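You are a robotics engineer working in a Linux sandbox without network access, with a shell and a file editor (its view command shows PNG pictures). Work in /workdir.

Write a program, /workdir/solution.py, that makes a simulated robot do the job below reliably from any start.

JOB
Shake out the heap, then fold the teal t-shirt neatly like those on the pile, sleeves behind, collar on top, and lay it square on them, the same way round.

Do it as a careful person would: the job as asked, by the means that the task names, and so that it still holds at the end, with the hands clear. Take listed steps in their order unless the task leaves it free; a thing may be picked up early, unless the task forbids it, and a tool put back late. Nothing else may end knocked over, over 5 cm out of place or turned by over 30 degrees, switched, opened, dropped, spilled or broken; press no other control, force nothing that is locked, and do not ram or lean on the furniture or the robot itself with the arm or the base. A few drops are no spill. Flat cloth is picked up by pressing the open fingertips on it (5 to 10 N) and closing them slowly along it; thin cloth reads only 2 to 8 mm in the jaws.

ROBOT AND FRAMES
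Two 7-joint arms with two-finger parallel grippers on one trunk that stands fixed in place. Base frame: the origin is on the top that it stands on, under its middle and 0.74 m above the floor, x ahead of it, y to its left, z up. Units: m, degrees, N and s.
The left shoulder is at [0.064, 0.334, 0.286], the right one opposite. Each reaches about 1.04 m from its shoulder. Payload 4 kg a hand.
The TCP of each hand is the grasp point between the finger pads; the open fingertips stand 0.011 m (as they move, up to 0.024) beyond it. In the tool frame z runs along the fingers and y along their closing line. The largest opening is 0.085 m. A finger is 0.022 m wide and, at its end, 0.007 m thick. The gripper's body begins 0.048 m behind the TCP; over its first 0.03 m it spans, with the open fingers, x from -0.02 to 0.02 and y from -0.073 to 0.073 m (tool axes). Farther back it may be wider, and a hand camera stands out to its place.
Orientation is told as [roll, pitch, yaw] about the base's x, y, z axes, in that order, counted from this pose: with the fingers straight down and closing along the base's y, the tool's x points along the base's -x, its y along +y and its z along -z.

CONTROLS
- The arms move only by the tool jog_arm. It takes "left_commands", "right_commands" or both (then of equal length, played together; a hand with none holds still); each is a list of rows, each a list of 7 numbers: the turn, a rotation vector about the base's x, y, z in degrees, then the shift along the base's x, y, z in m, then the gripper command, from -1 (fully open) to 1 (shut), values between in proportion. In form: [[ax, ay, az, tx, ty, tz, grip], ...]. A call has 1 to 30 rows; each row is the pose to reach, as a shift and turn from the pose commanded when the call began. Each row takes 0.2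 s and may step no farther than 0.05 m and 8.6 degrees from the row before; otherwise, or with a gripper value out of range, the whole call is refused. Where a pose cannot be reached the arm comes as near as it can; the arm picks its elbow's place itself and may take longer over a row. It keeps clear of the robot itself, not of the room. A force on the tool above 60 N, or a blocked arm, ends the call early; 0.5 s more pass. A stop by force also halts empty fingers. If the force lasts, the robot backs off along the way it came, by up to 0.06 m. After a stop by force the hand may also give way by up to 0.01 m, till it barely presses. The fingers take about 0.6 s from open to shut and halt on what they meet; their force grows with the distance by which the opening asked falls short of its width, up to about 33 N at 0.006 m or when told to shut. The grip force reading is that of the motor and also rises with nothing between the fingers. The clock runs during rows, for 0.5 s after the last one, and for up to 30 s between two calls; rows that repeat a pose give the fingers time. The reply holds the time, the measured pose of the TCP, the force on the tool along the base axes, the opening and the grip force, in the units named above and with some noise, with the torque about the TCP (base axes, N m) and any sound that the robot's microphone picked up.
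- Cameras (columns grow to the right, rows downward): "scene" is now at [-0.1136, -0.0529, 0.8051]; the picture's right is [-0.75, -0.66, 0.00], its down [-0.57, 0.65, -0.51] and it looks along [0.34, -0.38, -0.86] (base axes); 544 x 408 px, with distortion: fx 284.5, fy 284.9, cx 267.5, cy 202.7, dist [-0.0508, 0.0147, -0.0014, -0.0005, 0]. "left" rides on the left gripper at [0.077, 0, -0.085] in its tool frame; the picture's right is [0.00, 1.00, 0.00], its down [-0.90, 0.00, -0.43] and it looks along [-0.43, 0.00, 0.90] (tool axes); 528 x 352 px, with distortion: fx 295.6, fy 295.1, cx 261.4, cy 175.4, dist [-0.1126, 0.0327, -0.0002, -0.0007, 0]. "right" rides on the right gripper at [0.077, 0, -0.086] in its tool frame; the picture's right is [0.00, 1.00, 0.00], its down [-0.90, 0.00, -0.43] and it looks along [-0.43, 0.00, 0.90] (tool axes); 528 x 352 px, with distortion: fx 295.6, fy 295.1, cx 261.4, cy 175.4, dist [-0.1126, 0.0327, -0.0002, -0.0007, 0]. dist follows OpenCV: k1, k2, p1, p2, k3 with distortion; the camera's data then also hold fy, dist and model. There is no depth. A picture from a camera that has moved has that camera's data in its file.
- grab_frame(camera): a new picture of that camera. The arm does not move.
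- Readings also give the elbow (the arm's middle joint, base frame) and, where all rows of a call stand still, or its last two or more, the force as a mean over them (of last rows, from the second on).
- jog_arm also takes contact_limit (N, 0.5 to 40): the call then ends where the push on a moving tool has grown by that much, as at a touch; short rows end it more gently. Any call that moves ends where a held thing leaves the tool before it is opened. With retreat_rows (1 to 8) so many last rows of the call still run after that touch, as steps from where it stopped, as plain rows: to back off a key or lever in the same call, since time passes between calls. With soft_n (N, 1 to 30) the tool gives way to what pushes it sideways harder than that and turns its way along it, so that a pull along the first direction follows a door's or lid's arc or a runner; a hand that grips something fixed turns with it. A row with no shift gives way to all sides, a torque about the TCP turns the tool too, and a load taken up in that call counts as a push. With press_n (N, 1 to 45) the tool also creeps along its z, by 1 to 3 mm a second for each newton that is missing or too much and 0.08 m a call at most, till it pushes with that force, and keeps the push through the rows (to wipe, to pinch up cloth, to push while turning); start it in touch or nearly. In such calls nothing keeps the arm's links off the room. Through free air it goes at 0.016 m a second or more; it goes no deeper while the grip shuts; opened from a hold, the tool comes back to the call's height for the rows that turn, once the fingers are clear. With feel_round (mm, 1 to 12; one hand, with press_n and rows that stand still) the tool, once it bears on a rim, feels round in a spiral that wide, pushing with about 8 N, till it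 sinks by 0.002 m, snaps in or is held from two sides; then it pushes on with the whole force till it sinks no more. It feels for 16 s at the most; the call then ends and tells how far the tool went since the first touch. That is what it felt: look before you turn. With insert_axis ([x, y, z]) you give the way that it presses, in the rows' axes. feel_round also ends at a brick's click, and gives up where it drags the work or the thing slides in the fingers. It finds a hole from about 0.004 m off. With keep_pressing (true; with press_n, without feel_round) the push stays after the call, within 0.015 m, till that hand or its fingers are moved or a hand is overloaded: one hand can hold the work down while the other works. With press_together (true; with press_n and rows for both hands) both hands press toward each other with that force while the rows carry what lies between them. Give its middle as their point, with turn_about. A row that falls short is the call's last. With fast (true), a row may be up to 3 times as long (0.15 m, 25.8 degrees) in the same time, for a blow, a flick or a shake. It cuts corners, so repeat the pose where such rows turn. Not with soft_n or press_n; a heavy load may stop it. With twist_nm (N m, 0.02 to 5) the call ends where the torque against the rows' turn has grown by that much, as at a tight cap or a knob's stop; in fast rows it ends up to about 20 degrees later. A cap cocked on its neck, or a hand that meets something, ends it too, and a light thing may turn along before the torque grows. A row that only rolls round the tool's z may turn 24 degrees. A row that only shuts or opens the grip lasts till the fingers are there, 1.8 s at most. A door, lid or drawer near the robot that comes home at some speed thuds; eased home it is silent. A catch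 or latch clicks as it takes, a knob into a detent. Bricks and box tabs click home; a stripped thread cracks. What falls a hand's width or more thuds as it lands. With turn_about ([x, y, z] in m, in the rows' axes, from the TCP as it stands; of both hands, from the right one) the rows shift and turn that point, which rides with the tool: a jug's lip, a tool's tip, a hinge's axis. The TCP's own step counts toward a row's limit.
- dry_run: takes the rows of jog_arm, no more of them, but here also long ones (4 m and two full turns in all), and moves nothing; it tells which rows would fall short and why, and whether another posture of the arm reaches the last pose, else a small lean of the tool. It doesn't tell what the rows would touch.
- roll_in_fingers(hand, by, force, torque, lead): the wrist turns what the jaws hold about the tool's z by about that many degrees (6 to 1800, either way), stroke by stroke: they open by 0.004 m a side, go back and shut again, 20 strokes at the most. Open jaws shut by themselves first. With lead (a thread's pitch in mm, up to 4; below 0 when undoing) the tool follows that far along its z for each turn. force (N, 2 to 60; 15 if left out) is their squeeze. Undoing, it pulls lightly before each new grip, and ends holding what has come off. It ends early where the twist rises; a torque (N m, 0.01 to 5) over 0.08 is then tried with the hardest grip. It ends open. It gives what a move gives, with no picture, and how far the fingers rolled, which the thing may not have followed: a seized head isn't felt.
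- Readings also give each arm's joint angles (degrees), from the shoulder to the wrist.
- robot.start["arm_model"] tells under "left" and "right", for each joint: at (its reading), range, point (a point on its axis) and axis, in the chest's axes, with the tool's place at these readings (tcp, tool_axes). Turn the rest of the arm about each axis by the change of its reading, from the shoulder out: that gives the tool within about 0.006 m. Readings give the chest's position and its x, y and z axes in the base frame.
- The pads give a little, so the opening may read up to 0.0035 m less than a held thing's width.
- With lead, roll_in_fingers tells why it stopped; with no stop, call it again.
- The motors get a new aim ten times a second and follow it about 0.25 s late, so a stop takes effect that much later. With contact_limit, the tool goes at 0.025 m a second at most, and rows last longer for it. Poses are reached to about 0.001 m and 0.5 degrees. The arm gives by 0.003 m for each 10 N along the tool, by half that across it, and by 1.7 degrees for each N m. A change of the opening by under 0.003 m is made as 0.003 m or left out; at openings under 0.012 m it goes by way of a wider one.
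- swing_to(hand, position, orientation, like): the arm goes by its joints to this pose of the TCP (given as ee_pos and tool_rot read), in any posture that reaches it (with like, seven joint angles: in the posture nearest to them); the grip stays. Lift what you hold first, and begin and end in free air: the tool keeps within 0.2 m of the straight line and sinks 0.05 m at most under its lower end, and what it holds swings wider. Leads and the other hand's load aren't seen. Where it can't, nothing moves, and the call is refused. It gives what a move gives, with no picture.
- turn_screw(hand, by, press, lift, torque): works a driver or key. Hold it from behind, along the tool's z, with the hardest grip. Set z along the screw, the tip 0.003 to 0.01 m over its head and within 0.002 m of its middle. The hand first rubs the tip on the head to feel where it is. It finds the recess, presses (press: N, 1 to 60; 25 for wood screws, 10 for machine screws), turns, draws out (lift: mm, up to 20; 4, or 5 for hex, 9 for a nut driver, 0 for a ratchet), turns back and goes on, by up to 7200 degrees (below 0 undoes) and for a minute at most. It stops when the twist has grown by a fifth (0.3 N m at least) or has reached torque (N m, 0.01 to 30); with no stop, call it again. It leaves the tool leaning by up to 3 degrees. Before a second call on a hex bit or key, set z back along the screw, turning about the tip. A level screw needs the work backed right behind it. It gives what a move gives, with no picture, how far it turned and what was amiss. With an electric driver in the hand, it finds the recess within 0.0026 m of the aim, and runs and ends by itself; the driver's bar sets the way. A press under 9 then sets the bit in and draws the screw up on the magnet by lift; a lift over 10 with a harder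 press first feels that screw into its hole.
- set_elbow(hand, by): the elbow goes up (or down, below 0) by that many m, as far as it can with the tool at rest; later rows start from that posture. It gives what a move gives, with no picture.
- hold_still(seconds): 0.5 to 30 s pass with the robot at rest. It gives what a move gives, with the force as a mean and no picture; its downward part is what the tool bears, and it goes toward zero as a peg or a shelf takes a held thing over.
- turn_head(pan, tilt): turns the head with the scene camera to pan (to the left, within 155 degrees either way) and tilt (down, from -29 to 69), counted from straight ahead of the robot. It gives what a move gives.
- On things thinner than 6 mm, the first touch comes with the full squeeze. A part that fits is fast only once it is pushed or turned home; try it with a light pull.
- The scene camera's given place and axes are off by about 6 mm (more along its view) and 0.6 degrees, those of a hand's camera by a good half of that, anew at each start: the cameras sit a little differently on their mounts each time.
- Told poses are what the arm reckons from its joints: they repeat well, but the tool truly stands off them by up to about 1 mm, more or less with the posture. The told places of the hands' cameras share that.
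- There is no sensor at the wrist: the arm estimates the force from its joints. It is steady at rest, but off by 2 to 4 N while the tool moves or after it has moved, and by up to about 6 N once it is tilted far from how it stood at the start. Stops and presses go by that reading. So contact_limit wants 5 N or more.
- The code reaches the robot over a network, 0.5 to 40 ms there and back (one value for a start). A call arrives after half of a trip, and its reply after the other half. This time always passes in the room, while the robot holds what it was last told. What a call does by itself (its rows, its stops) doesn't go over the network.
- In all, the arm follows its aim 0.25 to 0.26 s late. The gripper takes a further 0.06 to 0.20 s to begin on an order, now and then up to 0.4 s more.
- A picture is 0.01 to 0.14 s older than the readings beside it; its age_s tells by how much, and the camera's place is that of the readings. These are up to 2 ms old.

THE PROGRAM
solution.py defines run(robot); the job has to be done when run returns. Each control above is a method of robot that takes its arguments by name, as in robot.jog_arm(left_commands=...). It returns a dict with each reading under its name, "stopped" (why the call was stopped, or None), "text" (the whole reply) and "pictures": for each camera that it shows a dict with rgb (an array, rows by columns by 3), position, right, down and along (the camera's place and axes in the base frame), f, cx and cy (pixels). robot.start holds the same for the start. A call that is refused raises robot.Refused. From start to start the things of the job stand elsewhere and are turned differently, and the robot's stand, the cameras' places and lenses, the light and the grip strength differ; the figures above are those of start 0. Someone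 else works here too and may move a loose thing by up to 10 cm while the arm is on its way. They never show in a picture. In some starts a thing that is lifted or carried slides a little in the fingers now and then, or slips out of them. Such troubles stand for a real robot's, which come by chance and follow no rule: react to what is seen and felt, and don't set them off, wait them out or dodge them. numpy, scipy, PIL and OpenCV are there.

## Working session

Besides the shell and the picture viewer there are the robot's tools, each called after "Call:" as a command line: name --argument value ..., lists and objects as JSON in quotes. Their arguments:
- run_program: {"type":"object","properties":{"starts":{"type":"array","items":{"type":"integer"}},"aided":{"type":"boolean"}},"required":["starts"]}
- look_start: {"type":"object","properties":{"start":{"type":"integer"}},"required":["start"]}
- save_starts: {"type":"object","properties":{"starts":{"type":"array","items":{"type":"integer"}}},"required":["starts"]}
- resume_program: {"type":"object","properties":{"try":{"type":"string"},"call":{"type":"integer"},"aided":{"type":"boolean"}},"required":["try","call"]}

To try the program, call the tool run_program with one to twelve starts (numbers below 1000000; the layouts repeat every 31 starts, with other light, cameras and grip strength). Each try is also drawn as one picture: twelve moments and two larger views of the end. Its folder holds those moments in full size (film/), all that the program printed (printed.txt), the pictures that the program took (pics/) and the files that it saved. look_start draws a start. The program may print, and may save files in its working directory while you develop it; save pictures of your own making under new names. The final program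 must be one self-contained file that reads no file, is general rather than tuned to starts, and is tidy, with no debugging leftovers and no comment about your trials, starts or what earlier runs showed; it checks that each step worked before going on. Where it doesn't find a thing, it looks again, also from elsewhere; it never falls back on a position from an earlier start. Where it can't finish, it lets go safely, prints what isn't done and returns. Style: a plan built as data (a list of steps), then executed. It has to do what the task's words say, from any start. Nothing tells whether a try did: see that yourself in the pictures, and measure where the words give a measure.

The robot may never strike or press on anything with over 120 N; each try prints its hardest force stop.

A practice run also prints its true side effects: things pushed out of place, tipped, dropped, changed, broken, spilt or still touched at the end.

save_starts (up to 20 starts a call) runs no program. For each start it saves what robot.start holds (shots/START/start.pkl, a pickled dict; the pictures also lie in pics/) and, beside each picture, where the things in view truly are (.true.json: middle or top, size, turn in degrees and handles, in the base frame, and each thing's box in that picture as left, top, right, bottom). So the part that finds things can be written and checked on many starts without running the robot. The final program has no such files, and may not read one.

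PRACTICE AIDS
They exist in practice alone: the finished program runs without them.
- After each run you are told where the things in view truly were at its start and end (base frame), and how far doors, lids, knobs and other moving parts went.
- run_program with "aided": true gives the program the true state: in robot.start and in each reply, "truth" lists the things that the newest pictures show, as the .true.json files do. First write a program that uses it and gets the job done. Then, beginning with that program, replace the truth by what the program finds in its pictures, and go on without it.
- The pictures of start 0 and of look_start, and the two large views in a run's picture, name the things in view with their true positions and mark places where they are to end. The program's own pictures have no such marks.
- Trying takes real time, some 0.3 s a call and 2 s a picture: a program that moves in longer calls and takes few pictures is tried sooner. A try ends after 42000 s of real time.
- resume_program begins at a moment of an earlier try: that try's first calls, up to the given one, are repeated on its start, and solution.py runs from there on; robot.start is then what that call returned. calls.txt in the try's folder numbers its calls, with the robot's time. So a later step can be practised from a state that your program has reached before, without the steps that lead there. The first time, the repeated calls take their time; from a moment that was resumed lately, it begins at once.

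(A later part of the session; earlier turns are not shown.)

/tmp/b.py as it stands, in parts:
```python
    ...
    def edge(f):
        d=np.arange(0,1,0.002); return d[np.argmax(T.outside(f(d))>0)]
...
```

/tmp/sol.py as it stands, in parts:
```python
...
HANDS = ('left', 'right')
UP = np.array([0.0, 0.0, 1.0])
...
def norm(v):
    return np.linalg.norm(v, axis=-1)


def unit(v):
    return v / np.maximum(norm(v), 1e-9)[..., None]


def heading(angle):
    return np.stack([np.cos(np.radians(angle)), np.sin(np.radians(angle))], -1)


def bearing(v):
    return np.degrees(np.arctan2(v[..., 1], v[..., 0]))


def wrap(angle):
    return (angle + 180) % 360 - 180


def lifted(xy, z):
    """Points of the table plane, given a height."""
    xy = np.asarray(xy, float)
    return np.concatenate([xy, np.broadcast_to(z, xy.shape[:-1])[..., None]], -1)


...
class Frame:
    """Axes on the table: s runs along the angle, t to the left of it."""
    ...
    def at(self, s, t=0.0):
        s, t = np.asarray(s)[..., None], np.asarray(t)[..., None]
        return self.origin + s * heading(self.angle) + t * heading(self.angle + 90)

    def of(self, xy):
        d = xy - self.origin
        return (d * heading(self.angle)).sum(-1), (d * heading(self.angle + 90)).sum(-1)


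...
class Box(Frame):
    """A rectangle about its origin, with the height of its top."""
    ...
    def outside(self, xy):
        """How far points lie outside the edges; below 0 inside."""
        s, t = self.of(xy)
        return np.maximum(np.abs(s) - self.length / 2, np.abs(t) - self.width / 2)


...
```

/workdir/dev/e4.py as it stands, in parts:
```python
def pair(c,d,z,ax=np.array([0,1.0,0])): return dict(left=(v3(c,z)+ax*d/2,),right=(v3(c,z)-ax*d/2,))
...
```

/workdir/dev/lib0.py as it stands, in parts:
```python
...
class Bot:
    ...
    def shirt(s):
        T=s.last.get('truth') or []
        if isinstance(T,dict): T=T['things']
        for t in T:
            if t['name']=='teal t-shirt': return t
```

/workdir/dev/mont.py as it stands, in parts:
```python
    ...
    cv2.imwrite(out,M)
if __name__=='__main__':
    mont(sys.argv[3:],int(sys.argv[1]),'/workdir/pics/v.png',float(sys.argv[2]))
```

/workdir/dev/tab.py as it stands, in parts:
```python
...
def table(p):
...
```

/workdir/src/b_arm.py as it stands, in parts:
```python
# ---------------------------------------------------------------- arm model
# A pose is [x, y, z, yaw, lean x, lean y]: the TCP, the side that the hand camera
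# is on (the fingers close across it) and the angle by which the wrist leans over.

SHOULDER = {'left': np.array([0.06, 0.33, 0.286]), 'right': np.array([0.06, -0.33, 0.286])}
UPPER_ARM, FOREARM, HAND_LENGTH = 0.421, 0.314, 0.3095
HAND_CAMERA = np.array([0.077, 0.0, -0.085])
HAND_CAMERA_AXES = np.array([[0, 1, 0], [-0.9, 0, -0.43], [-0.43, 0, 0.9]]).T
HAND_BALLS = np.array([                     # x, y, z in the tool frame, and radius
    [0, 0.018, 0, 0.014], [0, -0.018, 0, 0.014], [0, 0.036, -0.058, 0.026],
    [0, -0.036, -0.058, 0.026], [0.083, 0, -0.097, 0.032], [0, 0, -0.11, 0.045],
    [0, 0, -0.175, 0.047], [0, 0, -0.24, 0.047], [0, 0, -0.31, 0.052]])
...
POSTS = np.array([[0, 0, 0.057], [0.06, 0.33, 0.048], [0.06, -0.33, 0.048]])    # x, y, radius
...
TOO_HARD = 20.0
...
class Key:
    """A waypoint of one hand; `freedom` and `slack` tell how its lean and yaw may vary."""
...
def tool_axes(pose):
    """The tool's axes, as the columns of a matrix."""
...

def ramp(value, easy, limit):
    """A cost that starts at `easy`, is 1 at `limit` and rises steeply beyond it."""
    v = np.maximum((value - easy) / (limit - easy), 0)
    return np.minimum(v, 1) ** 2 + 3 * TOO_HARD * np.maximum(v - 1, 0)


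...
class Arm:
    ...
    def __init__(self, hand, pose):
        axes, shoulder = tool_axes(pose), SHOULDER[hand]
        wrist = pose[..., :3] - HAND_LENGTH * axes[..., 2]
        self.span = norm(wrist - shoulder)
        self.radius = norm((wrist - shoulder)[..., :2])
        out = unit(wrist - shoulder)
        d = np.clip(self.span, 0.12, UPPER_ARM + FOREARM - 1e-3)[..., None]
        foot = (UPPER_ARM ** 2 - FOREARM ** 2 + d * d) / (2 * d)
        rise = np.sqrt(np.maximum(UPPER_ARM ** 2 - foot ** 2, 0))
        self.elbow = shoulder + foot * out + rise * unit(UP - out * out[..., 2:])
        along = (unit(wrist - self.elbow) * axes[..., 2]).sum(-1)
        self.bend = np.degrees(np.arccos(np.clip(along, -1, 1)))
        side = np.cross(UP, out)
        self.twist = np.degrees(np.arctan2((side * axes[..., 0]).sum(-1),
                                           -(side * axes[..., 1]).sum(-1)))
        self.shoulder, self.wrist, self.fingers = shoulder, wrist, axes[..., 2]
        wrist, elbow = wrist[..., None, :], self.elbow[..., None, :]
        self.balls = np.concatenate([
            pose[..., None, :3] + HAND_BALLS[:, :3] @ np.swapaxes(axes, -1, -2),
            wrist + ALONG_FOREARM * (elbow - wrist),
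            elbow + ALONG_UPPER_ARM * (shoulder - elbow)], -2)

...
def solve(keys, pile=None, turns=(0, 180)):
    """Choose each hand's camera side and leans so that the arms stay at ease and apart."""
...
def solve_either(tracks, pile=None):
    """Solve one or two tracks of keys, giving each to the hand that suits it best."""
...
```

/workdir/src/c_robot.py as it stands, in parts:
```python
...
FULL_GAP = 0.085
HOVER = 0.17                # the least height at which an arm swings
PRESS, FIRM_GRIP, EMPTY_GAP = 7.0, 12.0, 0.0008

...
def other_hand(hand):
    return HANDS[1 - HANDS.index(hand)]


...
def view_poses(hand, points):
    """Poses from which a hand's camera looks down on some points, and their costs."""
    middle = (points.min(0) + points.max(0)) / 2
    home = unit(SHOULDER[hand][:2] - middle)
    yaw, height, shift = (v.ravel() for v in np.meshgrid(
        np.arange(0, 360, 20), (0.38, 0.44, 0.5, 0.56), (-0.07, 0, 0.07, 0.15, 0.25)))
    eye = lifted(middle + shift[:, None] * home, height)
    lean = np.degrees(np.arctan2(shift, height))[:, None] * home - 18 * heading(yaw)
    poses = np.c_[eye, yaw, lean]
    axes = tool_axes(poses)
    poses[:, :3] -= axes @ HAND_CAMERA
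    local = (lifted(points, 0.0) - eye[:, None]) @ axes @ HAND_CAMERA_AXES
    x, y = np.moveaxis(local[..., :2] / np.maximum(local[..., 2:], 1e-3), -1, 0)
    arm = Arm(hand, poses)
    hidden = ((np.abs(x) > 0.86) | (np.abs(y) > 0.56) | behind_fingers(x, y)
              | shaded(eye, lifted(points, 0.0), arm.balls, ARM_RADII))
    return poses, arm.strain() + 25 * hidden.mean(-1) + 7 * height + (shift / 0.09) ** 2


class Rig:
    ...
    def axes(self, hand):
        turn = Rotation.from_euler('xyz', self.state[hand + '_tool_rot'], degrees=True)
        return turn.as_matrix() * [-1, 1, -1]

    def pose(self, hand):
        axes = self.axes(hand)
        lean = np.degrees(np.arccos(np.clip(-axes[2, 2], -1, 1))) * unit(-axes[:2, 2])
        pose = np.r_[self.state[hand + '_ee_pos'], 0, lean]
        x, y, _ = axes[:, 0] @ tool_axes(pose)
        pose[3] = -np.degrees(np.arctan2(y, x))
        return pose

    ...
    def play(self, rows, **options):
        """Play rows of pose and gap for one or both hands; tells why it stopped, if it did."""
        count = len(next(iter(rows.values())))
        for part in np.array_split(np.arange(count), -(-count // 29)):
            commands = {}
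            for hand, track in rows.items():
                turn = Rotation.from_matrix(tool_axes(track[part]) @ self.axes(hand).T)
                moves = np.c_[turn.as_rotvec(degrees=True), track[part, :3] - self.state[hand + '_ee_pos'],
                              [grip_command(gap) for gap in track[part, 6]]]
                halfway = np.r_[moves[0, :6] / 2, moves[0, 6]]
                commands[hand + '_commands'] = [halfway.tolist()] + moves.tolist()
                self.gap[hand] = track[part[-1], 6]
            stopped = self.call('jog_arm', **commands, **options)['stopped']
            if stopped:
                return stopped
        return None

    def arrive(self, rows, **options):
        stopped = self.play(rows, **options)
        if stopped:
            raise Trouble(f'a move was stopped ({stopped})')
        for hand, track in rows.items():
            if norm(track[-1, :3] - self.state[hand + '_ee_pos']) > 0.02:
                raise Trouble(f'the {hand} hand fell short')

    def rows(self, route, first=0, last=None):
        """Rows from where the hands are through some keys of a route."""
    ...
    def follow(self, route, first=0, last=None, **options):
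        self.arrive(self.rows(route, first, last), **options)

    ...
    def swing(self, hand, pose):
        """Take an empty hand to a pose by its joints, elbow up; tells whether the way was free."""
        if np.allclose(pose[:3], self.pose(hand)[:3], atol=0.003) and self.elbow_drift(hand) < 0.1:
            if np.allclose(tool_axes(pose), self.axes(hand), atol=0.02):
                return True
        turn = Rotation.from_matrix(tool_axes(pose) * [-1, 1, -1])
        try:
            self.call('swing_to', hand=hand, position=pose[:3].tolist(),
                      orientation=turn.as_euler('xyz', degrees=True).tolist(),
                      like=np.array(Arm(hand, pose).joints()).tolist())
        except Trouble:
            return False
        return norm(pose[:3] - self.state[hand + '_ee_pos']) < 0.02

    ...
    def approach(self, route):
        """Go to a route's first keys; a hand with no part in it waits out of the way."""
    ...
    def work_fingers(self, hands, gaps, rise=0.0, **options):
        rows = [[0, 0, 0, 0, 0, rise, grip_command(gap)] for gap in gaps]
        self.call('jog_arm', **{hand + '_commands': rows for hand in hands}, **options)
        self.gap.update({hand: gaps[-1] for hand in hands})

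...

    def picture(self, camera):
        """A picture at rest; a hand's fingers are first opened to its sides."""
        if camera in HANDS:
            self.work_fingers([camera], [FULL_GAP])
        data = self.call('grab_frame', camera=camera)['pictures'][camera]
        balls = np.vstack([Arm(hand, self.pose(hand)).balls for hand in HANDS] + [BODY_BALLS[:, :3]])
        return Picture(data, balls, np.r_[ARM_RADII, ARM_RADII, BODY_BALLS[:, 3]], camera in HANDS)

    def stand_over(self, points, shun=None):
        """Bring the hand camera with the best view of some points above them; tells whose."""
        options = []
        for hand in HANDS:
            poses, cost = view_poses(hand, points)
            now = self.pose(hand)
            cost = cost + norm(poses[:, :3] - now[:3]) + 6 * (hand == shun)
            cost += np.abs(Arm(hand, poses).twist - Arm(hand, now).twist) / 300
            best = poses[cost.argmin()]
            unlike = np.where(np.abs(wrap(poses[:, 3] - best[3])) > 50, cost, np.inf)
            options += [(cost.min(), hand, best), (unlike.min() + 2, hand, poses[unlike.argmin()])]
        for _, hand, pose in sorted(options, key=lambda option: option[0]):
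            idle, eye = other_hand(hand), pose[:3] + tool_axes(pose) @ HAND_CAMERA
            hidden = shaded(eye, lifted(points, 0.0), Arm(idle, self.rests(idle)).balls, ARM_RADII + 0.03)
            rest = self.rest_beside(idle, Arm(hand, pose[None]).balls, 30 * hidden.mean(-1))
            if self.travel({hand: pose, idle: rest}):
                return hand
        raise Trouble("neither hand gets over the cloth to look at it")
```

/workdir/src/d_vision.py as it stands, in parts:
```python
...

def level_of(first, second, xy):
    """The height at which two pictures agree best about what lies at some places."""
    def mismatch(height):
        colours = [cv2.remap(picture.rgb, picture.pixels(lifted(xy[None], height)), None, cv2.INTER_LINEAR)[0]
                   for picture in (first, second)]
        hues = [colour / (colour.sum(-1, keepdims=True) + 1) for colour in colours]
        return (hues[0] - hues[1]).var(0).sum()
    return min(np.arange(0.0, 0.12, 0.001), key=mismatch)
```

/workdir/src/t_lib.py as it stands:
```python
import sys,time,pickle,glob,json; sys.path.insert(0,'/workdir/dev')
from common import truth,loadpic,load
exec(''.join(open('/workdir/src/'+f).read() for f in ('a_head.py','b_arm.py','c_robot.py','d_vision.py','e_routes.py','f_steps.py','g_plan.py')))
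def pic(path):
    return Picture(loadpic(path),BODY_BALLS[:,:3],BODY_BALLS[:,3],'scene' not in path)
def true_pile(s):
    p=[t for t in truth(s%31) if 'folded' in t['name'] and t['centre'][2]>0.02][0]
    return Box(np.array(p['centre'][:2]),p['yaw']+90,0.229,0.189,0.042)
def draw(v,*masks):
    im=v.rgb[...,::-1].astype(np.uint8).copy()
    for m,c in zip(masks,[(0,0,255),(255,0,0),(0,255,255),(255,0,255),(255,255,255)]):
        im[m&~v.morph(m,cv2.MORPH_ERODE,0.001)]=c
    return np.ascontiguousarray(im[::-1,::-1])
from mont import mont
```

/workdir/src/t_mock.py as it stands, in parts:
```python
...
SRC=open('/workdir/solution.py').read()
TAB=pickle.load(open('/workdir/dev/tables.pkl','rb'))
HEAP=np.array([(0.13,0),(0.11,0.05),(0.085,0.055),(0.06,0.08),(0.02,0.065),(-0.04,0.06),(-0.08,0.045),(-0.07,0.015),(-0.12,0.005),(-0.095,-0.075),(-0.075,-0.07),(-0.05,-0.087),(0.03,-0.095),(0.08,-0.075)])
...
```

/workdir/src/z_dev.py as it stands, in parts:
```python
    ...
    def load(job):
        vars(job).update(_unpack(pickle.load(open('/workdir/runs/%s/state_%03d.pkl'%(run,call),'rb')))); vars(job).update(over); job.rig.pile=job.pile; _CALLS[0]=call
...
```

View /workdir/pics/v.png

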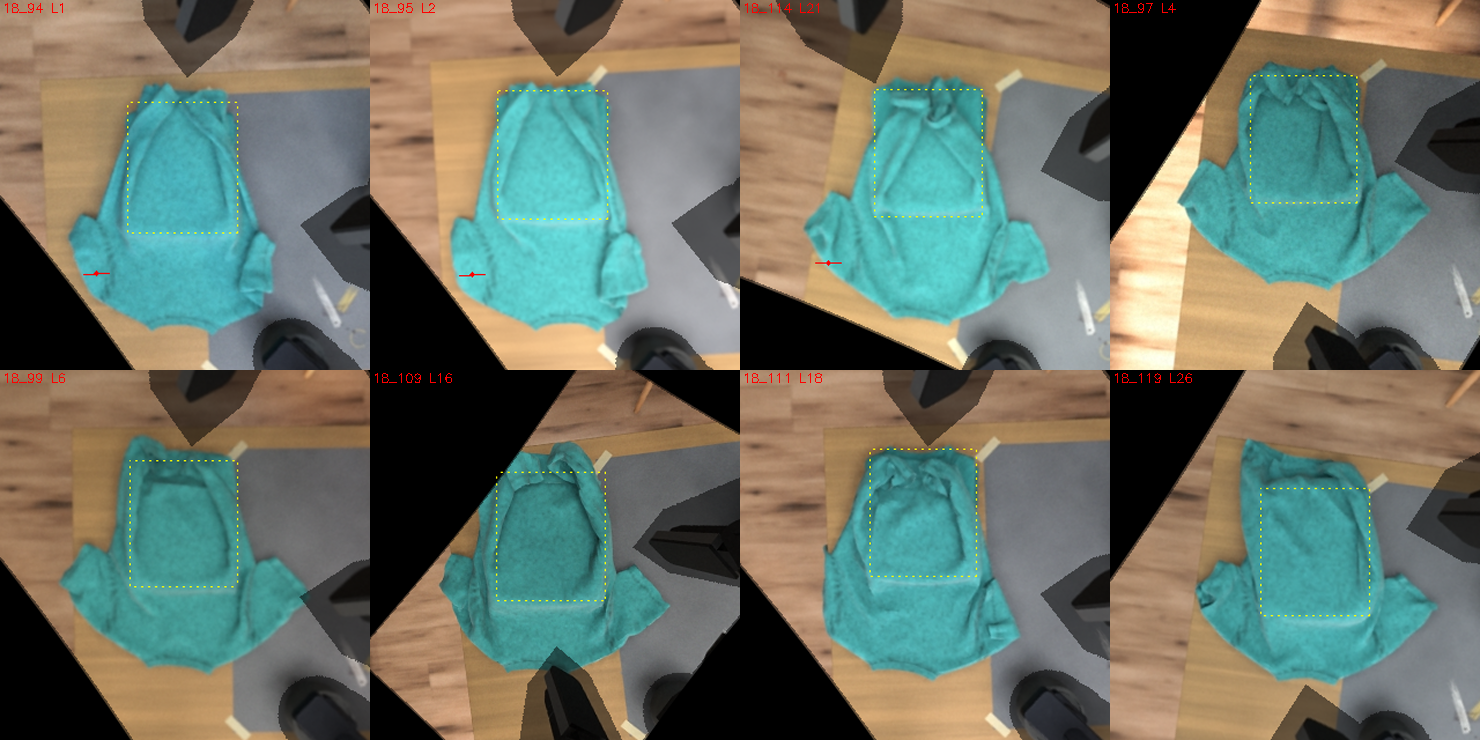

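```bash
cd /workdir/src; rm -rf /tmp/src_018; cp -r . /tmp/src_018; mkdir -p ../old; cp -r . ../old/src_018
python3 - <<'E'
import re
def sub(path,a,b,n=1):
    s=open(path).read(); assert s.count(a)>=1,(path,a); open(path,'w').write(s.replace(a,b) if n==0 else s.replace(a,b,n))
sub('b_arm.py',"""# A pose is [x, y, z, yaw, lean x, lean y]: the TCP, the side that the hand camera
# is on (the fingers close across it) and the angle by which the wrist leans over.
""","""# A pose is [x, y, z, yaw, lean x, lean y]: the TCP of the upright hand, the side that its
# camera is on (the fingers close across it) and the angle by which it leans on its fingertips.
""")
sub('b_arm.py',"HAND_CAMERA = np","FINGERTIPS = 0.018                          # where they hold cloth, beyond the TCP\nHAND_CAMERA = np")
sub('b_arm.py','''def ramp(''','''def tcp_shift(axes):
    """How far the TCP moves as the hand leans over."""
    return -FINGERTIPS * (axes[..., 2] + UP)


def tcp_of(pose):
    return pose[..., :3] + tcp_shift(tool_axes(pose))


def ramp(''')
sub('b_arm.py',"        wrist = pose[..., :3] - HAND_LENGTH * axes[..., 2]\n","        tcp = pose[..., :3] + tcp_shift(axes)\n        wrist = tcp - HAND_LENGTH * axes[..., 2]\n")
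sub('b_arm.py',"pose[..., None, :3] + HAND_BALLS","tcp[..., None, :] + HAND_BALLS")
sub('c_robot.py',"poses[:, :3] -= axes @ HAND_CAMERA","poses[:, :3] -= axes @ HAND_CAMERA + tcp_shift(axes)")
sub('c_robot.py',"pose = np.r_[self.state[hand + '_ee_pos'], 0, lean]","pose = np.r_[self.state[hand + '_ee_pos'] - tcp_shift(axes), 0, lean]")
sub('c_robot.py',"track[part, :3] - self.state[hand + '_ee_pos'],","tcp_of(track[part]) - self.state[hand + '_ee_pos'],")
sub('c_robot.py',"norm(track[-1, :3] - self.state[hand + '_ee_pos'])","norm(track[-1, :3] - self.pose(hand)[:3])")
sub('c_robot.py',"position=pose[:3].tolist()","position=tcp_of(pose).tolist()")
sub('c_robot.py',"norm(pose[:3] - self.state[hand + '_ee_pos']) < 0.02","norm(pose[:3] - self.pose(hand)[:3]) < 0.02")
sub('c_robot.py',"pose[:3] + tool_axes(pose) @ HAND_CAMERA","tcp_of(pose) + tool_axes(pose) @ HAND_CAMERA")
sub('c_robot.py',"PRESS, FIRM_GRIP, EMPTY_GAP = 7.0, 12.0, 0.0008","PRESS, TOUCH, FIRM_GRIP, EMPTY_GAP = 7.0, 8.0, 12.0, 0.0008\nSHUT_TIPS = 0.024           # how far the shut fingers reach beyond the TCP")
sub('c_robot.py','''    def picture(self, camera):''','''    def feel_height(self, xy):
        """The height of what lies at a place, by a light touch of the shut fingers."""
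        heights = (HOVER + 0.02, HOVER - 0.04, SHUT_TIPS + 0.005, HOVER + 0.02)
        route = min((solve_either([[Key(lifted(xy, z), yaw, freedom='pinch') for z in heights]])
                     for yaw in (0, 45, 90, 135)), key=lambda option: option.cost)
        hand, = route.keys
        self.approach(route)
        self.work_fingers([hand], [0.0])
        self.follow(route, 1, 2)
        height = np.inf
        for _ in range(4):              # a stop counts once it comes twice at the same height
            before, touched = height, self.play(self.rows(route, 2, 3), contact_limit=TOUCH)
            height = self.pose(hand)[2] - SHUT_TIPS
            if not touched or before - height < 0.006:
                break
        self.follow(route, 3)
        return min(before, height + 0.002) if touched else 0.0

    def picture(self, camera):''')
s=open('d_vision.py').read()
s=s[:s.index('def level_of(')].rstrip()+'\n'
open('d_vision.py','w').write(s)
E
cat > e_routes.py <<'E'


# ---------------------------------------------------------------- routes
# A flat shirt's frame has its origin at the neck, with s running to the hem.
# That of a folded one has it in the middle, with s running to the collar.

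SHIRT_LENGTH = 0.43
SLEEVE_AT = 0.11                            # s of the sleeves' tips
HEM_HOLD, SLEEVE_HOLD = 0.305, 0.43         # between the hands, with the cloth taut
EASIEST = np.array([0.42, 0.0])             # the middle of what both hands reach
PINCH_GAP = 0.045
TIP_HEIGHT = 0.03                           # of the TCP, with the fingertips just clear


class Tune:
    side_lean, side_rise, side_open, side_z, side_sweep = 35, 0.05, 0.022, 0.015, 0.03
    side_gap, side_inset, side_pull, tip_inset = 0.042, 0.005, 0.005, 0.022
    hem_inset, lay_lean, hem_crease, sleeve_crease = 0.005, 30, -0.001, -0.007
    half_lean, half_rise, half_gap, half_inset, half_t, half_beyond = 0, 0.09, 0.045, 0.014, 0.067, 0.022
    half_sweep, half_z, half_wider, pile_fold = 0.035, 0.022, 0.003, 0.02
    carry_inset, carry_gap, carry_lean, carry_z, carry_sweep, carry_open, carry_t = 0.028, 0.07, 20, 0.047, 0.03, 0.03, 0.066
    carry_free, carry_ahead = 'free', 0.005
    tuck_to, tuck_lean, tuck_back = 0.03, 30, 0.005
    pile_stations, pile_crease, least_out = (0.165,), -0.012, 0.175
    push_cost, push_lean, push_z = 12, 25, 0.021
    trim = 0.02


def ground(pile, xy, margin=0.0):
    return pile.top if np.min(pile.outside(xy)) < margin else 0.0


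def fingertips(xy, yaw, gap):
    return Frame(xy, yaw).at(0.0, np.array([-1, 1]) * (gap / 2 + 0.004))


def on_one_level(pile, xy, inward, gap):
    """A pinch, moved along its closing line till it doesn't straddle the pile's edge."""
    for shift in sorted(np.arange(-0.01, 0.045, 0.005), key=abs):
        beside = pile.outside(fingertips(xy + shift * inward, bearing(inward) + 90, gap))
        if (beside > 0.016).all() or (beside < 0).all():
            return xy + shift * inward
    return xy


def pinch_keys(pile, xy, yaw, gap=PINCH_GAP, slack=0.0, thickness=0.0, slide=(0.0, 0.0)):
    low = ground(pile, fingertips(xy, yaw, gap), 0.012) + thickness + TIP_HEIGHT
    return [Key(lifted(xy + slide, z), yaw, gap, freedom='pinch', slack=slack, slide=np.array(slide))
            for z in (max(HOVER, low + 0.12), low)]


def release_keys(last, gap, away=(0.0, 0.0)):
    """Open the fingers, sweep the cloth's edge flat with them and rise."""
    opened = replace(last, gap=gap)
    return [opened] + [replace(opened, point=last.point + lifted(away, z))
                       for z in (0.0, HOVER - TIP_HEIGHT)]


def hold_keys(holds, step=0.045, turn=0):
    """Keys for both hands from rows of middle x, y, z, the way faced and the hands' distance."""
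    keys = {hand: [] for hand in HANDS}
    for *middle, facing, distance in holds:
        for hand, side in zip(HANDS, (0.5, -0.5)):
            point = middle + lifted(side * distance * heading(facing + 90), 0.0)
            keys[hand].append(Key(point, facing + 90 + turn, step=step))
    return keys


def blend(start, goal):
    """Holds that lead from one to another in short strides, turning the short way."""
    change = np.array(goal, float) - start
    change[3] = wrap(change[3])
    count = int(max(norm(change[:3]) / 0.16, abs(change[3]) / 40)) + 1
    return [start + change * (i + 1) / count for i in range(count)]


def joined(*parts):
    return {hand: [key for part in parts for key in part[hand]] for hand in parts[0]}


def arch_keys(pile, first, goal, thickness, rise, lean, sweep):
    """Carry an edge over in an arch from a key, and let it go with the wrist leaning ahead."""
    start, keys = first.point[:2], []
    ahead, last = unit(goal - start), ground(pile, goal, 0.025) + thickness + TIP_HEIGHT
    for share, up in ((0.08, 0.45), (0.3, 0.88), (0.55, 1.0), (0.82, 0.62), (1, 0)):
        z = first.point[2] + np.sqrt(share) * (last - first.point[2]) + up * rise
        keys.append(Key(lifted(start + share * (goal - start), z), first.yaw,
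                        lean=share * lean * ahead, step=0.03))
    return keys + release_keys(keys[-1], Tune.side_open, sweep * ahead)


@dataclass
class Lay:
    """Laying a hanging shirt down along a frame, from where its low end first touches."""
    frame: Frame
    forward: bool       # whether the hands move the way that they face
    drop: float         # how far the shirt hangs down
    run: float          # how far the hands travel
    width: float        # between the hands
    narrowed: float     # the most of that at the end
    on_pile: bool = False   # then the hands fold their corners in before they let go
    cost: float = 0.0

    def facing(self):
        return self.frame.angle + (0 if self.forward else 180)

    def turn(self):
        """Corners that are to be folded in are pinched along the hem, not across it."""
        return 90 * self.on_pile

    def lift_keys(self, grips, pile, slack):
        """Pinch two points (the left hand's first) and raise the shirt by them till it hangs."""
        line = grips[0] - grips[1]
        slide = unit(line) * PINCH_GAP / 2 * self.on_pile
        apart = norm(line) - PINCH_GAP * self.on_pile
        raised = np.array([*np.mean(grips, 0), 0.15, bearing(line) - 90, apart])
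        hang = [*self.frame.at(0.13), self.drop + 0.045, self.facing(), apart]
        pinches = {hand: pinch_keys(pile, xy, bearing(line) + self.turn(), slack=slack, slide=side * slide)
                   for hand, xy, side in zip(HANDS, grips, (-1, 1))}
        rising = {hand: [replace(track[0], slack=0.7 * slack)]
                  for hand, track in hold_keys([raised], turn=self.turn()).items()}
        return joined(pinches, rising, hold_keys(blend(raised, hang), turn=self.turn()))

    def lay_keys(self, pile, near=0.0):
        facing = near + wrap(self.facing() - near)
        last = 0.06 if self.narrowed < self.width else 0.037 + self.on_pile * (pile.top + 0.005)
        holds = [[*self.frame.at(0.0), self.drop + 0.04, facing, self.width]]
        for share in (0, 0.25, 0.5, 0.77, 1):
            height = (self.drop + 0.01) * (1 - share) + last * share ** 3
            width = self.width - max(self.width - self.narrowed, 0) * share ** 3
            holds.append([*self.frame.at(share * self.run), height, facing, width])
        keys = hold_keys(holds, 0.04, self.turn())
        ahead = heading(self.frame.angle)
        for track in keys.values():
            for key in track:
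                key.point[2] = max(key.point[2], ground(pile, key.point[:2], 0.03) + 0.037)
            if not self.on_pile:
                track[-2].lean, track[-1].lean = 0.5 * Tune.lay_lean * ahead, Tune.lay_lean * ahead
                track += release_keys(track[-1], 0.03, 0.025 * ahead)
        return self.with_tucks(keys, pile) if self.on_pile else keys

    def with_tucks(self, keys, pile):
        """Add keys that fold the held corners over onto the pile, one hand after the other."""
        for hand in HANDS:
            track, waiting = keys[hand], keys[other_hand(hand)]
            held = track[-1]
            side = np.sign(self.frame.of(held.point[:2])[1])
            outward = side * heading(self.frame.angle + 90)
            goal = self.frame.at(self.run - Tune.tuck_back, side * Tune.tuck_to)
            fold = arch_keys(pile, held, goal, Tune.side_z, 0.04, Tune.tuck_lean, Tune.side_sweep)
            track += fold + [replace(fold[-1], point=held.point + 0.14 * UP, lean=15 * outward)]
            waiting += [replace(waiting[-1], lean=-15 * outward)] * (len(fold) + 1)
        return keys

    def route(self, grips, pile, slack):
        """The whole way from the pinch to letting go, and how many of its keys are the lift."""
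        lift = self.lift_keys(grips, pile, slack)
        keys = joined(lift, self.lay_keys(pile, lift['left'][-1].yaw - 90 - self.turn()))
        return solve(keys, pile), len(lift['left'])


def side_tracks(flat, side, edges, pile):
    """Fold a side onto the back by one or two points of its edge: rows of s, t and the crease's t."""
    tracks, gap, inward = [], Tune.side_gap, heading(flat.angle - 90 * side)
    for (s, out, crease), pull in zip(edges, (-1, 1)):
        start = on_one_level(pile, flat.at(s, side * (out - Tune.side_inset)), inward, gap)
        goal = flat.at(s + pull * Tune.side_pull, side * (2 * crease + gap) - flat.of(start)[1])
        keys = pinch_keys(pile, start, flat.angle, gap)
        tracks.append(keys + arch_keys(pile, keys[-1], goal, Tune.side_z, Tune.side_rise,
                                       Tune.side_lean, Tune.side_sweep))
    return tracks


def half_tracks(flat, shoulders, pile, hem=None):
    """Fold the collar half onto the hem half by the shoulders, given as (s, t).

    With no hem given, that half lies on the pile and is drawn back till the fold meets its edge.
    """
    tracks, gap = [], Tune.half_gap
    for s, t in shoulders:
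        grip, wider = s + Tune.half_inset, np.sign(t) * Tune.half_wider
        keys = pinch_keys(pile, flat.at(grip, t), flat.angle + 90, gap)
        if hem is None:
            free = pile.length + 0.006 - grip - gap / 2
            yaw = keys[0].yaw + wrap(pile.angle - flat.angle)
            back = pile.at(0.085 - pile.length / 2 - free, t)
            keys += [Key(lifted(flat.at(grip + 0.02, t), pile.top + 0.12), yaw, step=0.03),
                     Key(lifted(back, pile.top + 0.185), yaw, step=0.02)]
            goal, rise = pile.at(free + Tune.pile_fold - pile.length / 2, t + wider), 0.03
        else:
            goal, rise = flat.at(hem + Tune.half_beyond - grip, t + wider), Tune.half_rise
        tracks.append(keys + arch_keys(pile, keys[-1], goal, Tune.half_z, rise, Tune.half_lean,
                                       Tune.half_sweep))
    return tracks


def carry_tracks(folded, pile):
    """Lift the folded shirt by its open end, through all layers, and lay it on the pile fold first."""
    gap, fold, apart = Tune.carry_gap, -folded.length / 2, 2 * Tune.carry_t + 0.004
    grip = folded.length / 2 - 0.012 - Tune.carry_inset
    hang = grip - gap / 2 - fold
    top = hang + pile.top + 0.07
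    holds = [np.array([*folded.at(fold + share * hang), z + ground(pile, folded.origin), folded.angle, apart])
             for share, z in ((0.85, 0.55 * hang), (0.35, hang + 0.01))]
    holds.append(np.array([*folded.at(fold + 0.25 * hang), top, folded.angle, apart]))
    holds += blend(holds[-1], [*pile.at(fold + 0.008), top, pile.angle, apart])
    for share, up in ((0.04, 1.0), (0.35, 0.86), (0.72, 0.55), (0.95, 0.2), (1.0, 0.0)):
        z = pile.top + Tune.carry_z + up * (hang - 0.03)
        holds.append([*pile.at(fold + share * (hang + Tune.carry_ahead)), z, holds[-1][3], apart])
    tracks, ahead = [], heading(pile.angle)
    for track, side in zip(hold_keys(holds, 0.03).values(), (1, -1)):
        keys = pinch_keys(pile, folded.at(grip, side * Tune.carry_t), folded.angle + 90, gap, thickness=0.012)
        for key, share in zip(track[-3:], (0.4, 0.8, 1)):
            key.lean = share * Tune.carry_lean * ahead
        track[-1].freedom = Tune.carry_free
        tracks.append(keys + track + release_keys(track[-1], Tune.carry_open, Tune.carry_sweep * ahead))
    return tracks


def push_track(pile, goal):
    """Slide the pile along its length to a goal, with the open fingertips behind its lowest shirt."""
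    way = np.sign(pile.of(goal.origin)[0])
    start, end = (box.at(-way * (box.length / 2 + room)) for box, room in ((pile, 0.035), (goal, 0.012)))
    behind = -way * heading(pile.angle)
    points = ([lifted(start + 0.02 * behind, HOVER)] + list(lifted(np.linspace(start, end, 4), Tune.push_z))
              + [lifted(end + 0.02 * behind, Tune.push_z), lifted(end + 0.05 * behind, HOVER)])
    return [Key(point, pile.angle, FULL_GAP, Tune.push_lean * behind, 'fixed', step=0.025) for point in points]


# ---------------------------------------------------------------- where to do it

def mirrored(points):
    return np.array([(s, side * t) for s, t in points for side in (1, -1)])


NECK_AT = 0.035                             # from where the hands start to lay the shirt
FLAT_EDGE = np.array([(0, 0.055), (0.04, 0.13), (0.11, 0.215), (0.17, 0.2), (0.22, 0.16),
                      (0.29, 0.16), (0.36, 0.16), (0.42, 0.16)]) + [NECK_AT, 0]
FLAT_GRIPS = mirrored([(0.03, 0.07), (0.11, 0.215), (0.4, 0.15), (0.43, 0.07)]) + [NECK_AT, 0]
FOLDED_AT = 0.35                            # s of the middle of the folded shirt
FOLDED_EDGE = mirrored([(-0.115, 0.095), (0, 0.095), (0.115, 0.095), (0.115, 0)]) + [NECK_AT + FOLDED_AT, 0]
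SHAKEN_RUN, SHAKEN_END = 0.29, 0.34         # the hands' way, and their distance at its end
SHAKEN_EDGE = np.array([(0.0, 0.15), (0.04, 0.16), (0.12, 0.16), (0.2, 0.16), (SHAKEN_RUN, 0.17)])
SHAKEN_HEM = mirrored([(0.042, 0.152)])


class Places:
    """Frames all over the table, in rows that follow the pile, with what speaks against each."""

    def __init__(self, table, pile, edge, grips, forward, turn):
        ticks = np.arange(-45, 46) * 0.02
        origins = pile.at(ticks[:, None], ticks[None, :]).reshape(-1, 2)
        origins = origins[(table.outside(origins) < 0.02) & (origins[:, 0] > 0) & (norm(origins) < 0.8)]
        angles = wrap(pile.angle + np.arange(0, 360, 10))
        self.origins = np.repeat(origins, len(angles), 0)
        self.angles = np.tile(angles, len(origins))
        middle = Frame(self.origins, self.angles).at(edge[:, 0].mean())
        askew = np.abs(wrap(self.angles + (0 if forward else 180) - 0.5 * bearing(middle)))
        keep = (askew < turn) & (table.outside(middle) < -0.1) & (middle[:, 0] > 0.1)
        self.origins, self.angles = self.origins[keep], self.angles[keep]
        self.cloth, held = self.points(mirrored(np.vstack([edge, edge[1::2] / [1, 3]]))), self.points(grips)
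        reach = np.stack([norm(held - SHOULDER[hand][:2]) for hand in HANDS])
        s, t = Frame(self.origins[:, None], self.angles[:, None]).of(POSTS[:, :2])
        beside = np.max([np.abs(t) - np.interp(s, *edge.T), edge[0, 0] - s, s - edge[-1, 0]], 0)
        self.cost = ((askew[keep] / 70) ** 2 + (norm(middle[keep] - EASIEST) / 0.3) ** 2
                     + ramp(table.outside(self.cloth), -0.04, 0.04).sum(-1)
                     + 2 * ramp(beside - POSTS[:, 2], 0.05, -0.01).sum(-1)
                     + (ramp(reach, 0.3, 0.13) + ramp(reach, 0.55, 0.75)).min(0).sum(-1)
                     + 0.3 * ramp(reach, 0.6, 0.95).max(0).sum(-1)
                     + ramp(norm(held[..., None, :] - POSTS[:, :2]) - POSTS[:, 2], 0.13, 0.05).sum((-1, -2)))

    def points(self, local):
        return Frame(self.origins[:, None], self.angles[:, None]).at(*local.T)

    def best(self, count, apart):
        """Some of the cheapest frames that aren't much alike, with their costs."""
        cost, found = self.cost.copy(), []
        while len(found) < count and np.isfinite(cost).any():
            i = cost.argmin()
            found.append((Frame(self.origins[i], self.angles[i]), cost[i]))
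            cost[(norm(self.origins - self.origins[i]) < apart)
                 & (np.abs(wrap(self.angles - self.angles[i])) < 15)] = np.inf
        return found


def cheapest(candidates, cost_of):
    """The candidate with the least sum of its given and its worked out cost."""
    best, least = None, np.inf
    for candidate, cost in candidates:
        if cost + 2.5 < least:
            cost += cost_of(candidate, least - cost)
            if cost < least:
                best, least = candidate, cost
    return best, least


def plan_pile_place(pile):
    """Where both hands reach the pile: as it stands, or else drawn nearer along its length."""
    def effort(place, _):
        landing = [track[-8:] for track in carry_tracks(place, place)]
        pushes = [] if place is pile else [push_track(pile, place), push_track(place, pile)]
        return solve_either(landing, place).cost + sum(solve_either([push]).cost for push in pushes)
    nearer = [(replace(pile, origin=pile.at(-way)), Tune.push_cost + 25 * way) for way in np.arange(0.1, 0.36, 0.05)]
    return cheapest([(pile, 0.0)] + nearer, effort)[0]


def frames_over_pile(pile):
    """Frames that put the hem half on the pile, with costs for being short of square on it."""
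    frames = []
    for short, aside, turn in itertools.product((0.045, 0.025, 0.005), (0.0, 0.012, -0.012), (0, -4, 4, -8, 8)):
        hem = Frame(pile.at(pile.length / 2 - short, 0.0), pile.angle + turn)
        frame = Frame(hem.at(-SHIRT_LENGTH, aside), hem.angle)
        posts = norm(frame.at(*FLAT_GRIPS.T)[:, None] - POSTS[:, :2]) - POSTS[:, 2]
        frames.append((frame, 8 + ((0.045 - short) / 0.025) ** 2 + (aside / 0.008) ** 2 + (turn / 2) ** 2
                       + 2 * ramp(posts, 0.07, 0.01).sum()))
    return sorted(frames, key=lambda pair: pair[1])[:14]


def plan_flat_lay(table, pile, place, forward):
    """Where to fold: clear of the pile if there is room, else with the hem half square on it."""
    def lay_at(frame):
        over = bool(pile.outside(frame.at(0.33)) < 0)
        return Lay(frame, forward, SHIRT_LENGTH, SHIRT_LENGTH, HEM_HOLD - 0.015 * over, np.inf, over)

    def effort(frame, enough):
        lay, flat = lay_at(frame), Frame(frame.at(NECK_AT), frame.angle)
        cost = solve(lay.lay_keys(pile), pile).cost
        shoulders = [(0.02, Tune.half_t), (0.02, -Tune.half_t)]
        edges = [(0.15, 0.19, 0.08)] if lay.on_pile else [(SLEEVE_AT, 0.21, 0.08), (0.39, 0.155, 0.09)]
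        later = [(half_tracks(flat, shoulders, pile, None if lay.on_pile else SHIRT_LENGTH), pile)]
        later += [(side_tracks(flat, side, edges, pile), pile) for side in (1, -1)]
        if not lay.on_pile:
            folded = replace(pile, origin=flat.at(FOLDED_AT), angle=flat.angle)
            later.append((carry_tracks(folded, place), place))
        for tracks, obstacle in later:
            if cost < enough:
                cost += 0.5 * min(solve_either(tracks, obstacle).cost, 10 * TOO_HARD)
        return cost

    places = Places(table, pile, FLAT_EDGE, FLAT_GRIPS, forward, 85)
    places.cost += (ramp(pile.outside(places.cloth).min(-1), 0.05, 0.02)
                    + ramp(place.outside(places.points(FOLDED_EDGE)).min(-1), 0.07, 0.04))
    frame, cost = cheapest(places.best(8, 0.03), effort)
    if forward and cost > 2 * TOO_HARD:
        frame, cost = min((frame, cost), cheapest(frames_over_pile(pile), effort), key=lambda pair: pair[1])
    return frame and replace(lay_at(frame), cost=cost)


def spreads(hem, face_up, flat_lays, pile, deeper=0.0):
    """The best way to take a hem by its corners and lay the shirt face down: cost, lay, route, count.

    The corners are the left and the right one as seen from outside the shirt.
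    """
    across = unit(hem[0] - hem[1])
    options, homes = [], np.array([SHOULDER[hand][:2] for hand in HANDS])
    for order in sorted(([0, 1], [1, 0]), key=lambda order: (norm(hem[order] - homes) ** 2).sum()):
        lay = flat_lays[face_up == (order[0] == 0)]
        if lay and lay.cost < min([option[0] for option in options] + [8 * TOO_HARD]):
            back, aside = (0.018, 0.005 + deeper) if lay.on_pile else (Tune.hem_inset + deeper, 0.022)
            grips = hem + back * heading(bearing(across) - 90) + np.outer([-aside, aside], across)
            if lay.on_pile and face_up:     # the hem then doubles back under the fingers
                lay = replace(lay, drop=lay.drop - 0.025, run=lay.run - 0.035, cost=lay.cost + 2 * TOO_HARD)
            route, count = lay.route(grips[order], pile, 20)
            options.append((route.cost + lay.cost, lay, route, count))
    return min(options, key=lambda option: option[0], default=(np.inf, None, None, 0))


def plan_shaken_lay(table, pile, flat_lays):
    """Where to lay the shaken shirt so that its hem can be taken, whichever side is up."""
    candidates = []
    for forward in (True, False):
        places = Places(table, pile, SHAKEN_EDGE, SHAKEN_HEM, forward, 110)
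        hem = places.points(mirrored([(0.04, 0.16), (0.04, 0.08), (0.04, 0.0)])[:-1])
        ends = places.points(mirrored([(SHAKEN_RUN, SHAKEN_END / 2)])[::1 if forward else -1])
        reach = norm(ends - np.array([SHOULDER[hand][:2] for hand in HANDS]))
        places.cost += (ramp(pile.outside(hem), 0.09, 0.045).sum(-1)
                        + ramp(table.outside(hem), -0.06, 0.0).sum(-1)
                        + 0.4 * (pile.outside(places.cloth) < 0.04).sum(-1)
                        + 2 * (ramp(reach, 0.3, 0.13) + ramp(reach, 0.6, 0.8)).sum(-1))
        candidates += [(Lay(frame, forward, 0.31, SHAKEN_RUN, SLEEVE_HOLD, SHAKEN_END), cost)
                       for frame, cost in places.best(14, 0.1)]
    least = min(lay.cost for lay in flat_lays.values() if lay)
    faces = [False] if flat_lays[True].on_pile else [False, True]

    def effort(lay, enough):
        cost = solve(lay.lay_keys(pile), pile).cost
        for face_up in faces:
            if cost < enough:
                cost += (spreads(lay.frame.at(*SHAKEN_HEM.T), face_up, flat_lays, pile)[0] - least) / len(faces)
        return cost

    lay, cost = cheapest(sorted(candidates, key=lambda pair: pair[1]), effort)
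    return lay and replace(lay, cost=cost)
E
cat > t_plan.py <<'E'
from t_lib import *
T=pickle.load(open('/workdir/dev/tables.pkl','rb'))
def world(s):
    th,lo,hi=T[s]; f=Frame(np.zeros(2),np.degrees(th))
    return Box(f.at(*((lo+hi)/2)),f.angle,*(hi-lo)),replace(true_pile(s),length=0.222,width=0.186)
def show(l): return '-' if not l else '%s %4.0f %s%s %5.1f'%(l.frame.origin.round(2),wrap(l.frame.angle),'F' if l.forward else 'B','p' if l.on_pile else ' ',l.cost)
def one(s):
    t=time.process_time(); table,pile=world(s); place=plan_pile_place(pile)
    land=lambda p:solve_either([k[-8:] for k in carry_tracks(p,p)],p).cost
    fl={f:plan_flat_lay(table,pile,place,f) for f in (True,False)}; sh=plan_shaken_lay(table,pile,fl)
    push=[] if place is pile else [solve_either([push_track(a,b)]) for a,b in ((pile,place),(place,pile))]
    return '%2d d %.2f land %3.0f>%3.0f %s | %s | %s | sh %s | %.0fs'%(s,norm(place.origin-pile.origin),land(pile),land(place),[(list(r.keys)[0][0],round(r.cost)) for r in push],show(fl[True]),show(fl[False]),show(sh),time.process_time()-t)
if __name__=='__main__':
    from multiprocessing import Pool
    for l in Pool(2).imap(one,[int(a) for a in sys.argv[1:]] or (5,7,8,9,10,12,13,17,20,22,23,24,25,27,1,2,3,4,6,11,16,18,21,26,0,15,19,28,29,30,14)): print(l,flush=True)
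E
OMP_NUM_THREADS=1 OPENBLAS_NUM_THREADS=1 python3 t_plan.py
```

```text
 5 d 0.00 land   7>  7 [] | [ 0.16 -0.14]   40 F   23.9 | [0.6  0.22] -150 B   18.9 | sh [ 0.22 -0.02]   20 F    9.0 | 26s
 7 d 0.00 land   5>  5 [] | [0.1  0.04]    6 F   32.8 | [0.59 0.22] -154 B   18.3 | sh [0.29 0.18]  -54 F   11.3 | 19s
 8 d 0.00 land   4>  4 [] | [0.1  0.05]    9 F   31.2 | [0.58 0.22] -151 B   18.1 | sh [0.3  0.21]  -61 F   11.2 | 18s
 9 d 0.00 land   4>  4 [] | [0.09 0.03]   15 F   24.9 | [0.53 0.34] -135 B   21.5 | sh [0.25 0.22]  -25 F   10.0 | 23s
10 d 0.00 land   4>  4 [] | [0.13 0.22]  -19 F   36.4 | [0.61 0.19] -159 B   19.0 | sh [0.29 0.2 ]  -59 F   11.7 | 18s
12 d 0.00 land   5>  5 [] | [ 0.11 -0.01]   23 F   23.6 | [0.59 0.25] -147 B   18.5 | sh [0.28 0.19]  -17 F   10.3 | 25s
13 d 0.00 land   6>  6 [] | [ 0.13 -0.05]   21 F   20.1 | [0.61 0.22] -149 B   18.8 | sh [0.27 0.04]   11 F    8.0 | 25s
17 d 0.00 land   5>  5 [] | [0.12 0.01]   16 F   23.1 | [0.67 0.17] -164 B   16.9 | sh [0.23 0.16]  -34 F   10.7 | 27s
20 d 0.00 land   4>  4 [] | [0.16 0.18]  -11 F   31.9 | [0.59 0.25] -151 B   19.7 | sh [0.28 0.16]  -61 F   11.9 | 21s
22 d 0.00 land   5>  5 [] | [0.16 0.18]  -12 F   31.3 | [0.64 0.25] -152 B   18.4 | sh [0.26 0.22]  -52 F   11.3 | 20s
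23 d 0.00 land   5>  5 [] | [0.1  0.03]   14 F   24.6 | [0.59 0.26] -146 B   19.1 | sh [0.26 0.21]  -26 F   10.8 | 23s
24 d 0.00 land   5>  5 [] | [0.13 0.05]   16 F   26.7 | [0.6  0.22] -154 B   18.4 | sh [ 0.37 -0.09]  116 B   12.6 | 24s
25 d 0.00 land   5>  5 [] | [0.09 0.03]   13 F   26.8 | [0.6  0.19] -157 B   18.2 | sh [0.24 0.2 ]  -47 F   11.1 | 19s
27 d 0.00 land   5>  5 [] | [ 0.11 -0.05]   28 F   19.5 | [0.59 0.26] -142 B   18.5 | sh [0.23 0.11]  -32 F    7.5 | 23s
 1 d 0.00 land   4>  4 [] | [0.12 0.14]  -47 Fp  23.0 | [ 0.38 -0.25]  103 B  150.5 | sh [0.42 0.12] -117 B   14.2 | 15s
 2 d 0.00 land   5>  5 [] | [0.14 0.12]  -48 Fp  21.6 | [ 0.52 -0.19]  162 B  180.3 | sh [ 0.53 -0.02] -138 B   14.3 | 18s
 3 d 0.00 land   4>  4 [] | [0.08 0.15]  -40 Fp  68.0 | [ 0.37 -0.2 ]  114 B  175.9 | sh [0.41 0.13] -126 B   24.8 | 12s
 4 d 0.00 land   4>  4 [] | [0.13 0.08]  -38 Fp  19.3 | [ 0.5  -0.03] -148 B  185.0 | sh [0.44 0.09] -128 B   13.4 | 18s
 6 d 0.00 land   4>  4 [] | [0.16 0.18]  -46 Fp  21.2 | [0.48 0.04] -136 B  136.1 | sh [0.54 0.07] -136 B   14.8 | 19s
11 d 0.00 land   5>  5 [] | [0.09 0.08]  -45 Fp  29.3 | [ 0.35 -0.29]  105 B  159.4 | sh [0.44 0.05] -135 B   16.6 | 13s
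16 d 0.00 land   4>  4 [] | [0.16 0.17]  -52 Fp  24.0 | [0.47 0.  ] -142 B  164.9 | sh [0.5  0.06] -132 B   19.3 | 14s
18 d 0.00 land   4>  4 [] | [0.14 0.17]  -47 Fp  21.6 | [0.45 0.04] -137 B  150.0 | sh [0.42 0.13] -127 B   18.8 | 18s
21 d 0.00 land   3>  3 [] | [0.11 0.07]  -34 Fp  21.6 | [ 0.49 -0.01] -144 B  163.0 | sh [0.43 0.1 ] -124 B   13.4 | 18s
26 d 0.00 land   4>  4 [] | [0.09 0.09]  -37 Fp  28.5 | [ 0.4  -0.24]  113 B  155.9 | sh [0.49 0.04] -137 B   15.7 | 17s
 0 d 0.10 land 227>  8 [('r', 0), ('r', 0)] | [0.14 0.09]  -42 F   70.3 | [ 0.52 -0.34]  128 B   29.2 | sh [ 0.26 -0.17]   48 F   11.2 | 24s
15 d 0.20 land 206>  5 [('r', 0), ('r', 0)] | [0.14 0.11]  -33 F   23.7 | [ 0.61 -0.17]  157 B   22.8 | sh [ 0.25 -0.13]   17 F    6.8 | 26s
19 d 0.10 land  48>  8 [('r', 24), ('r', 0)] | [0.15 0.13]  -39 F   30.4 | [ 0.6  -0.17]  161 B   23.8 | sh [ 0.26 -0.12]   11 F   10.6 | 28s
28 d 0.20 land 209>  5 [('r', 0), ('r', 0)] | [0.14 0.11]  -32 F   40.8 | [ 0.61 -0.2 ]  158 B   22.0 | sh [ 0.26 -0.08]   48 F   14.1 | 25s
29 d 0.20 land 132>  5 [('r', 1), ('r', 0)] | [ 0.12 -0.22]   27 F   32.6 | [ 0.6 -0.2]  157 B   23.6 | sh [ 0.22 -0.17]   27 F   12.0 | 24s
30 d 0.00 land   7>  7 [] | [0.14 0.14]  -24 F   37.8 | [0.63 0.11] -164 B   19.3 | sh [0.27 0.1 ]  -44 F   12.5 | 21s
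14 d 0.00 land   5>  5 [] | [0.15 0.01]   -1 F   15.3 | [0.61 0.12] -151 B   34.5 | sh [ 0.27 -0.11]   49 F    8.7 | 18s
```

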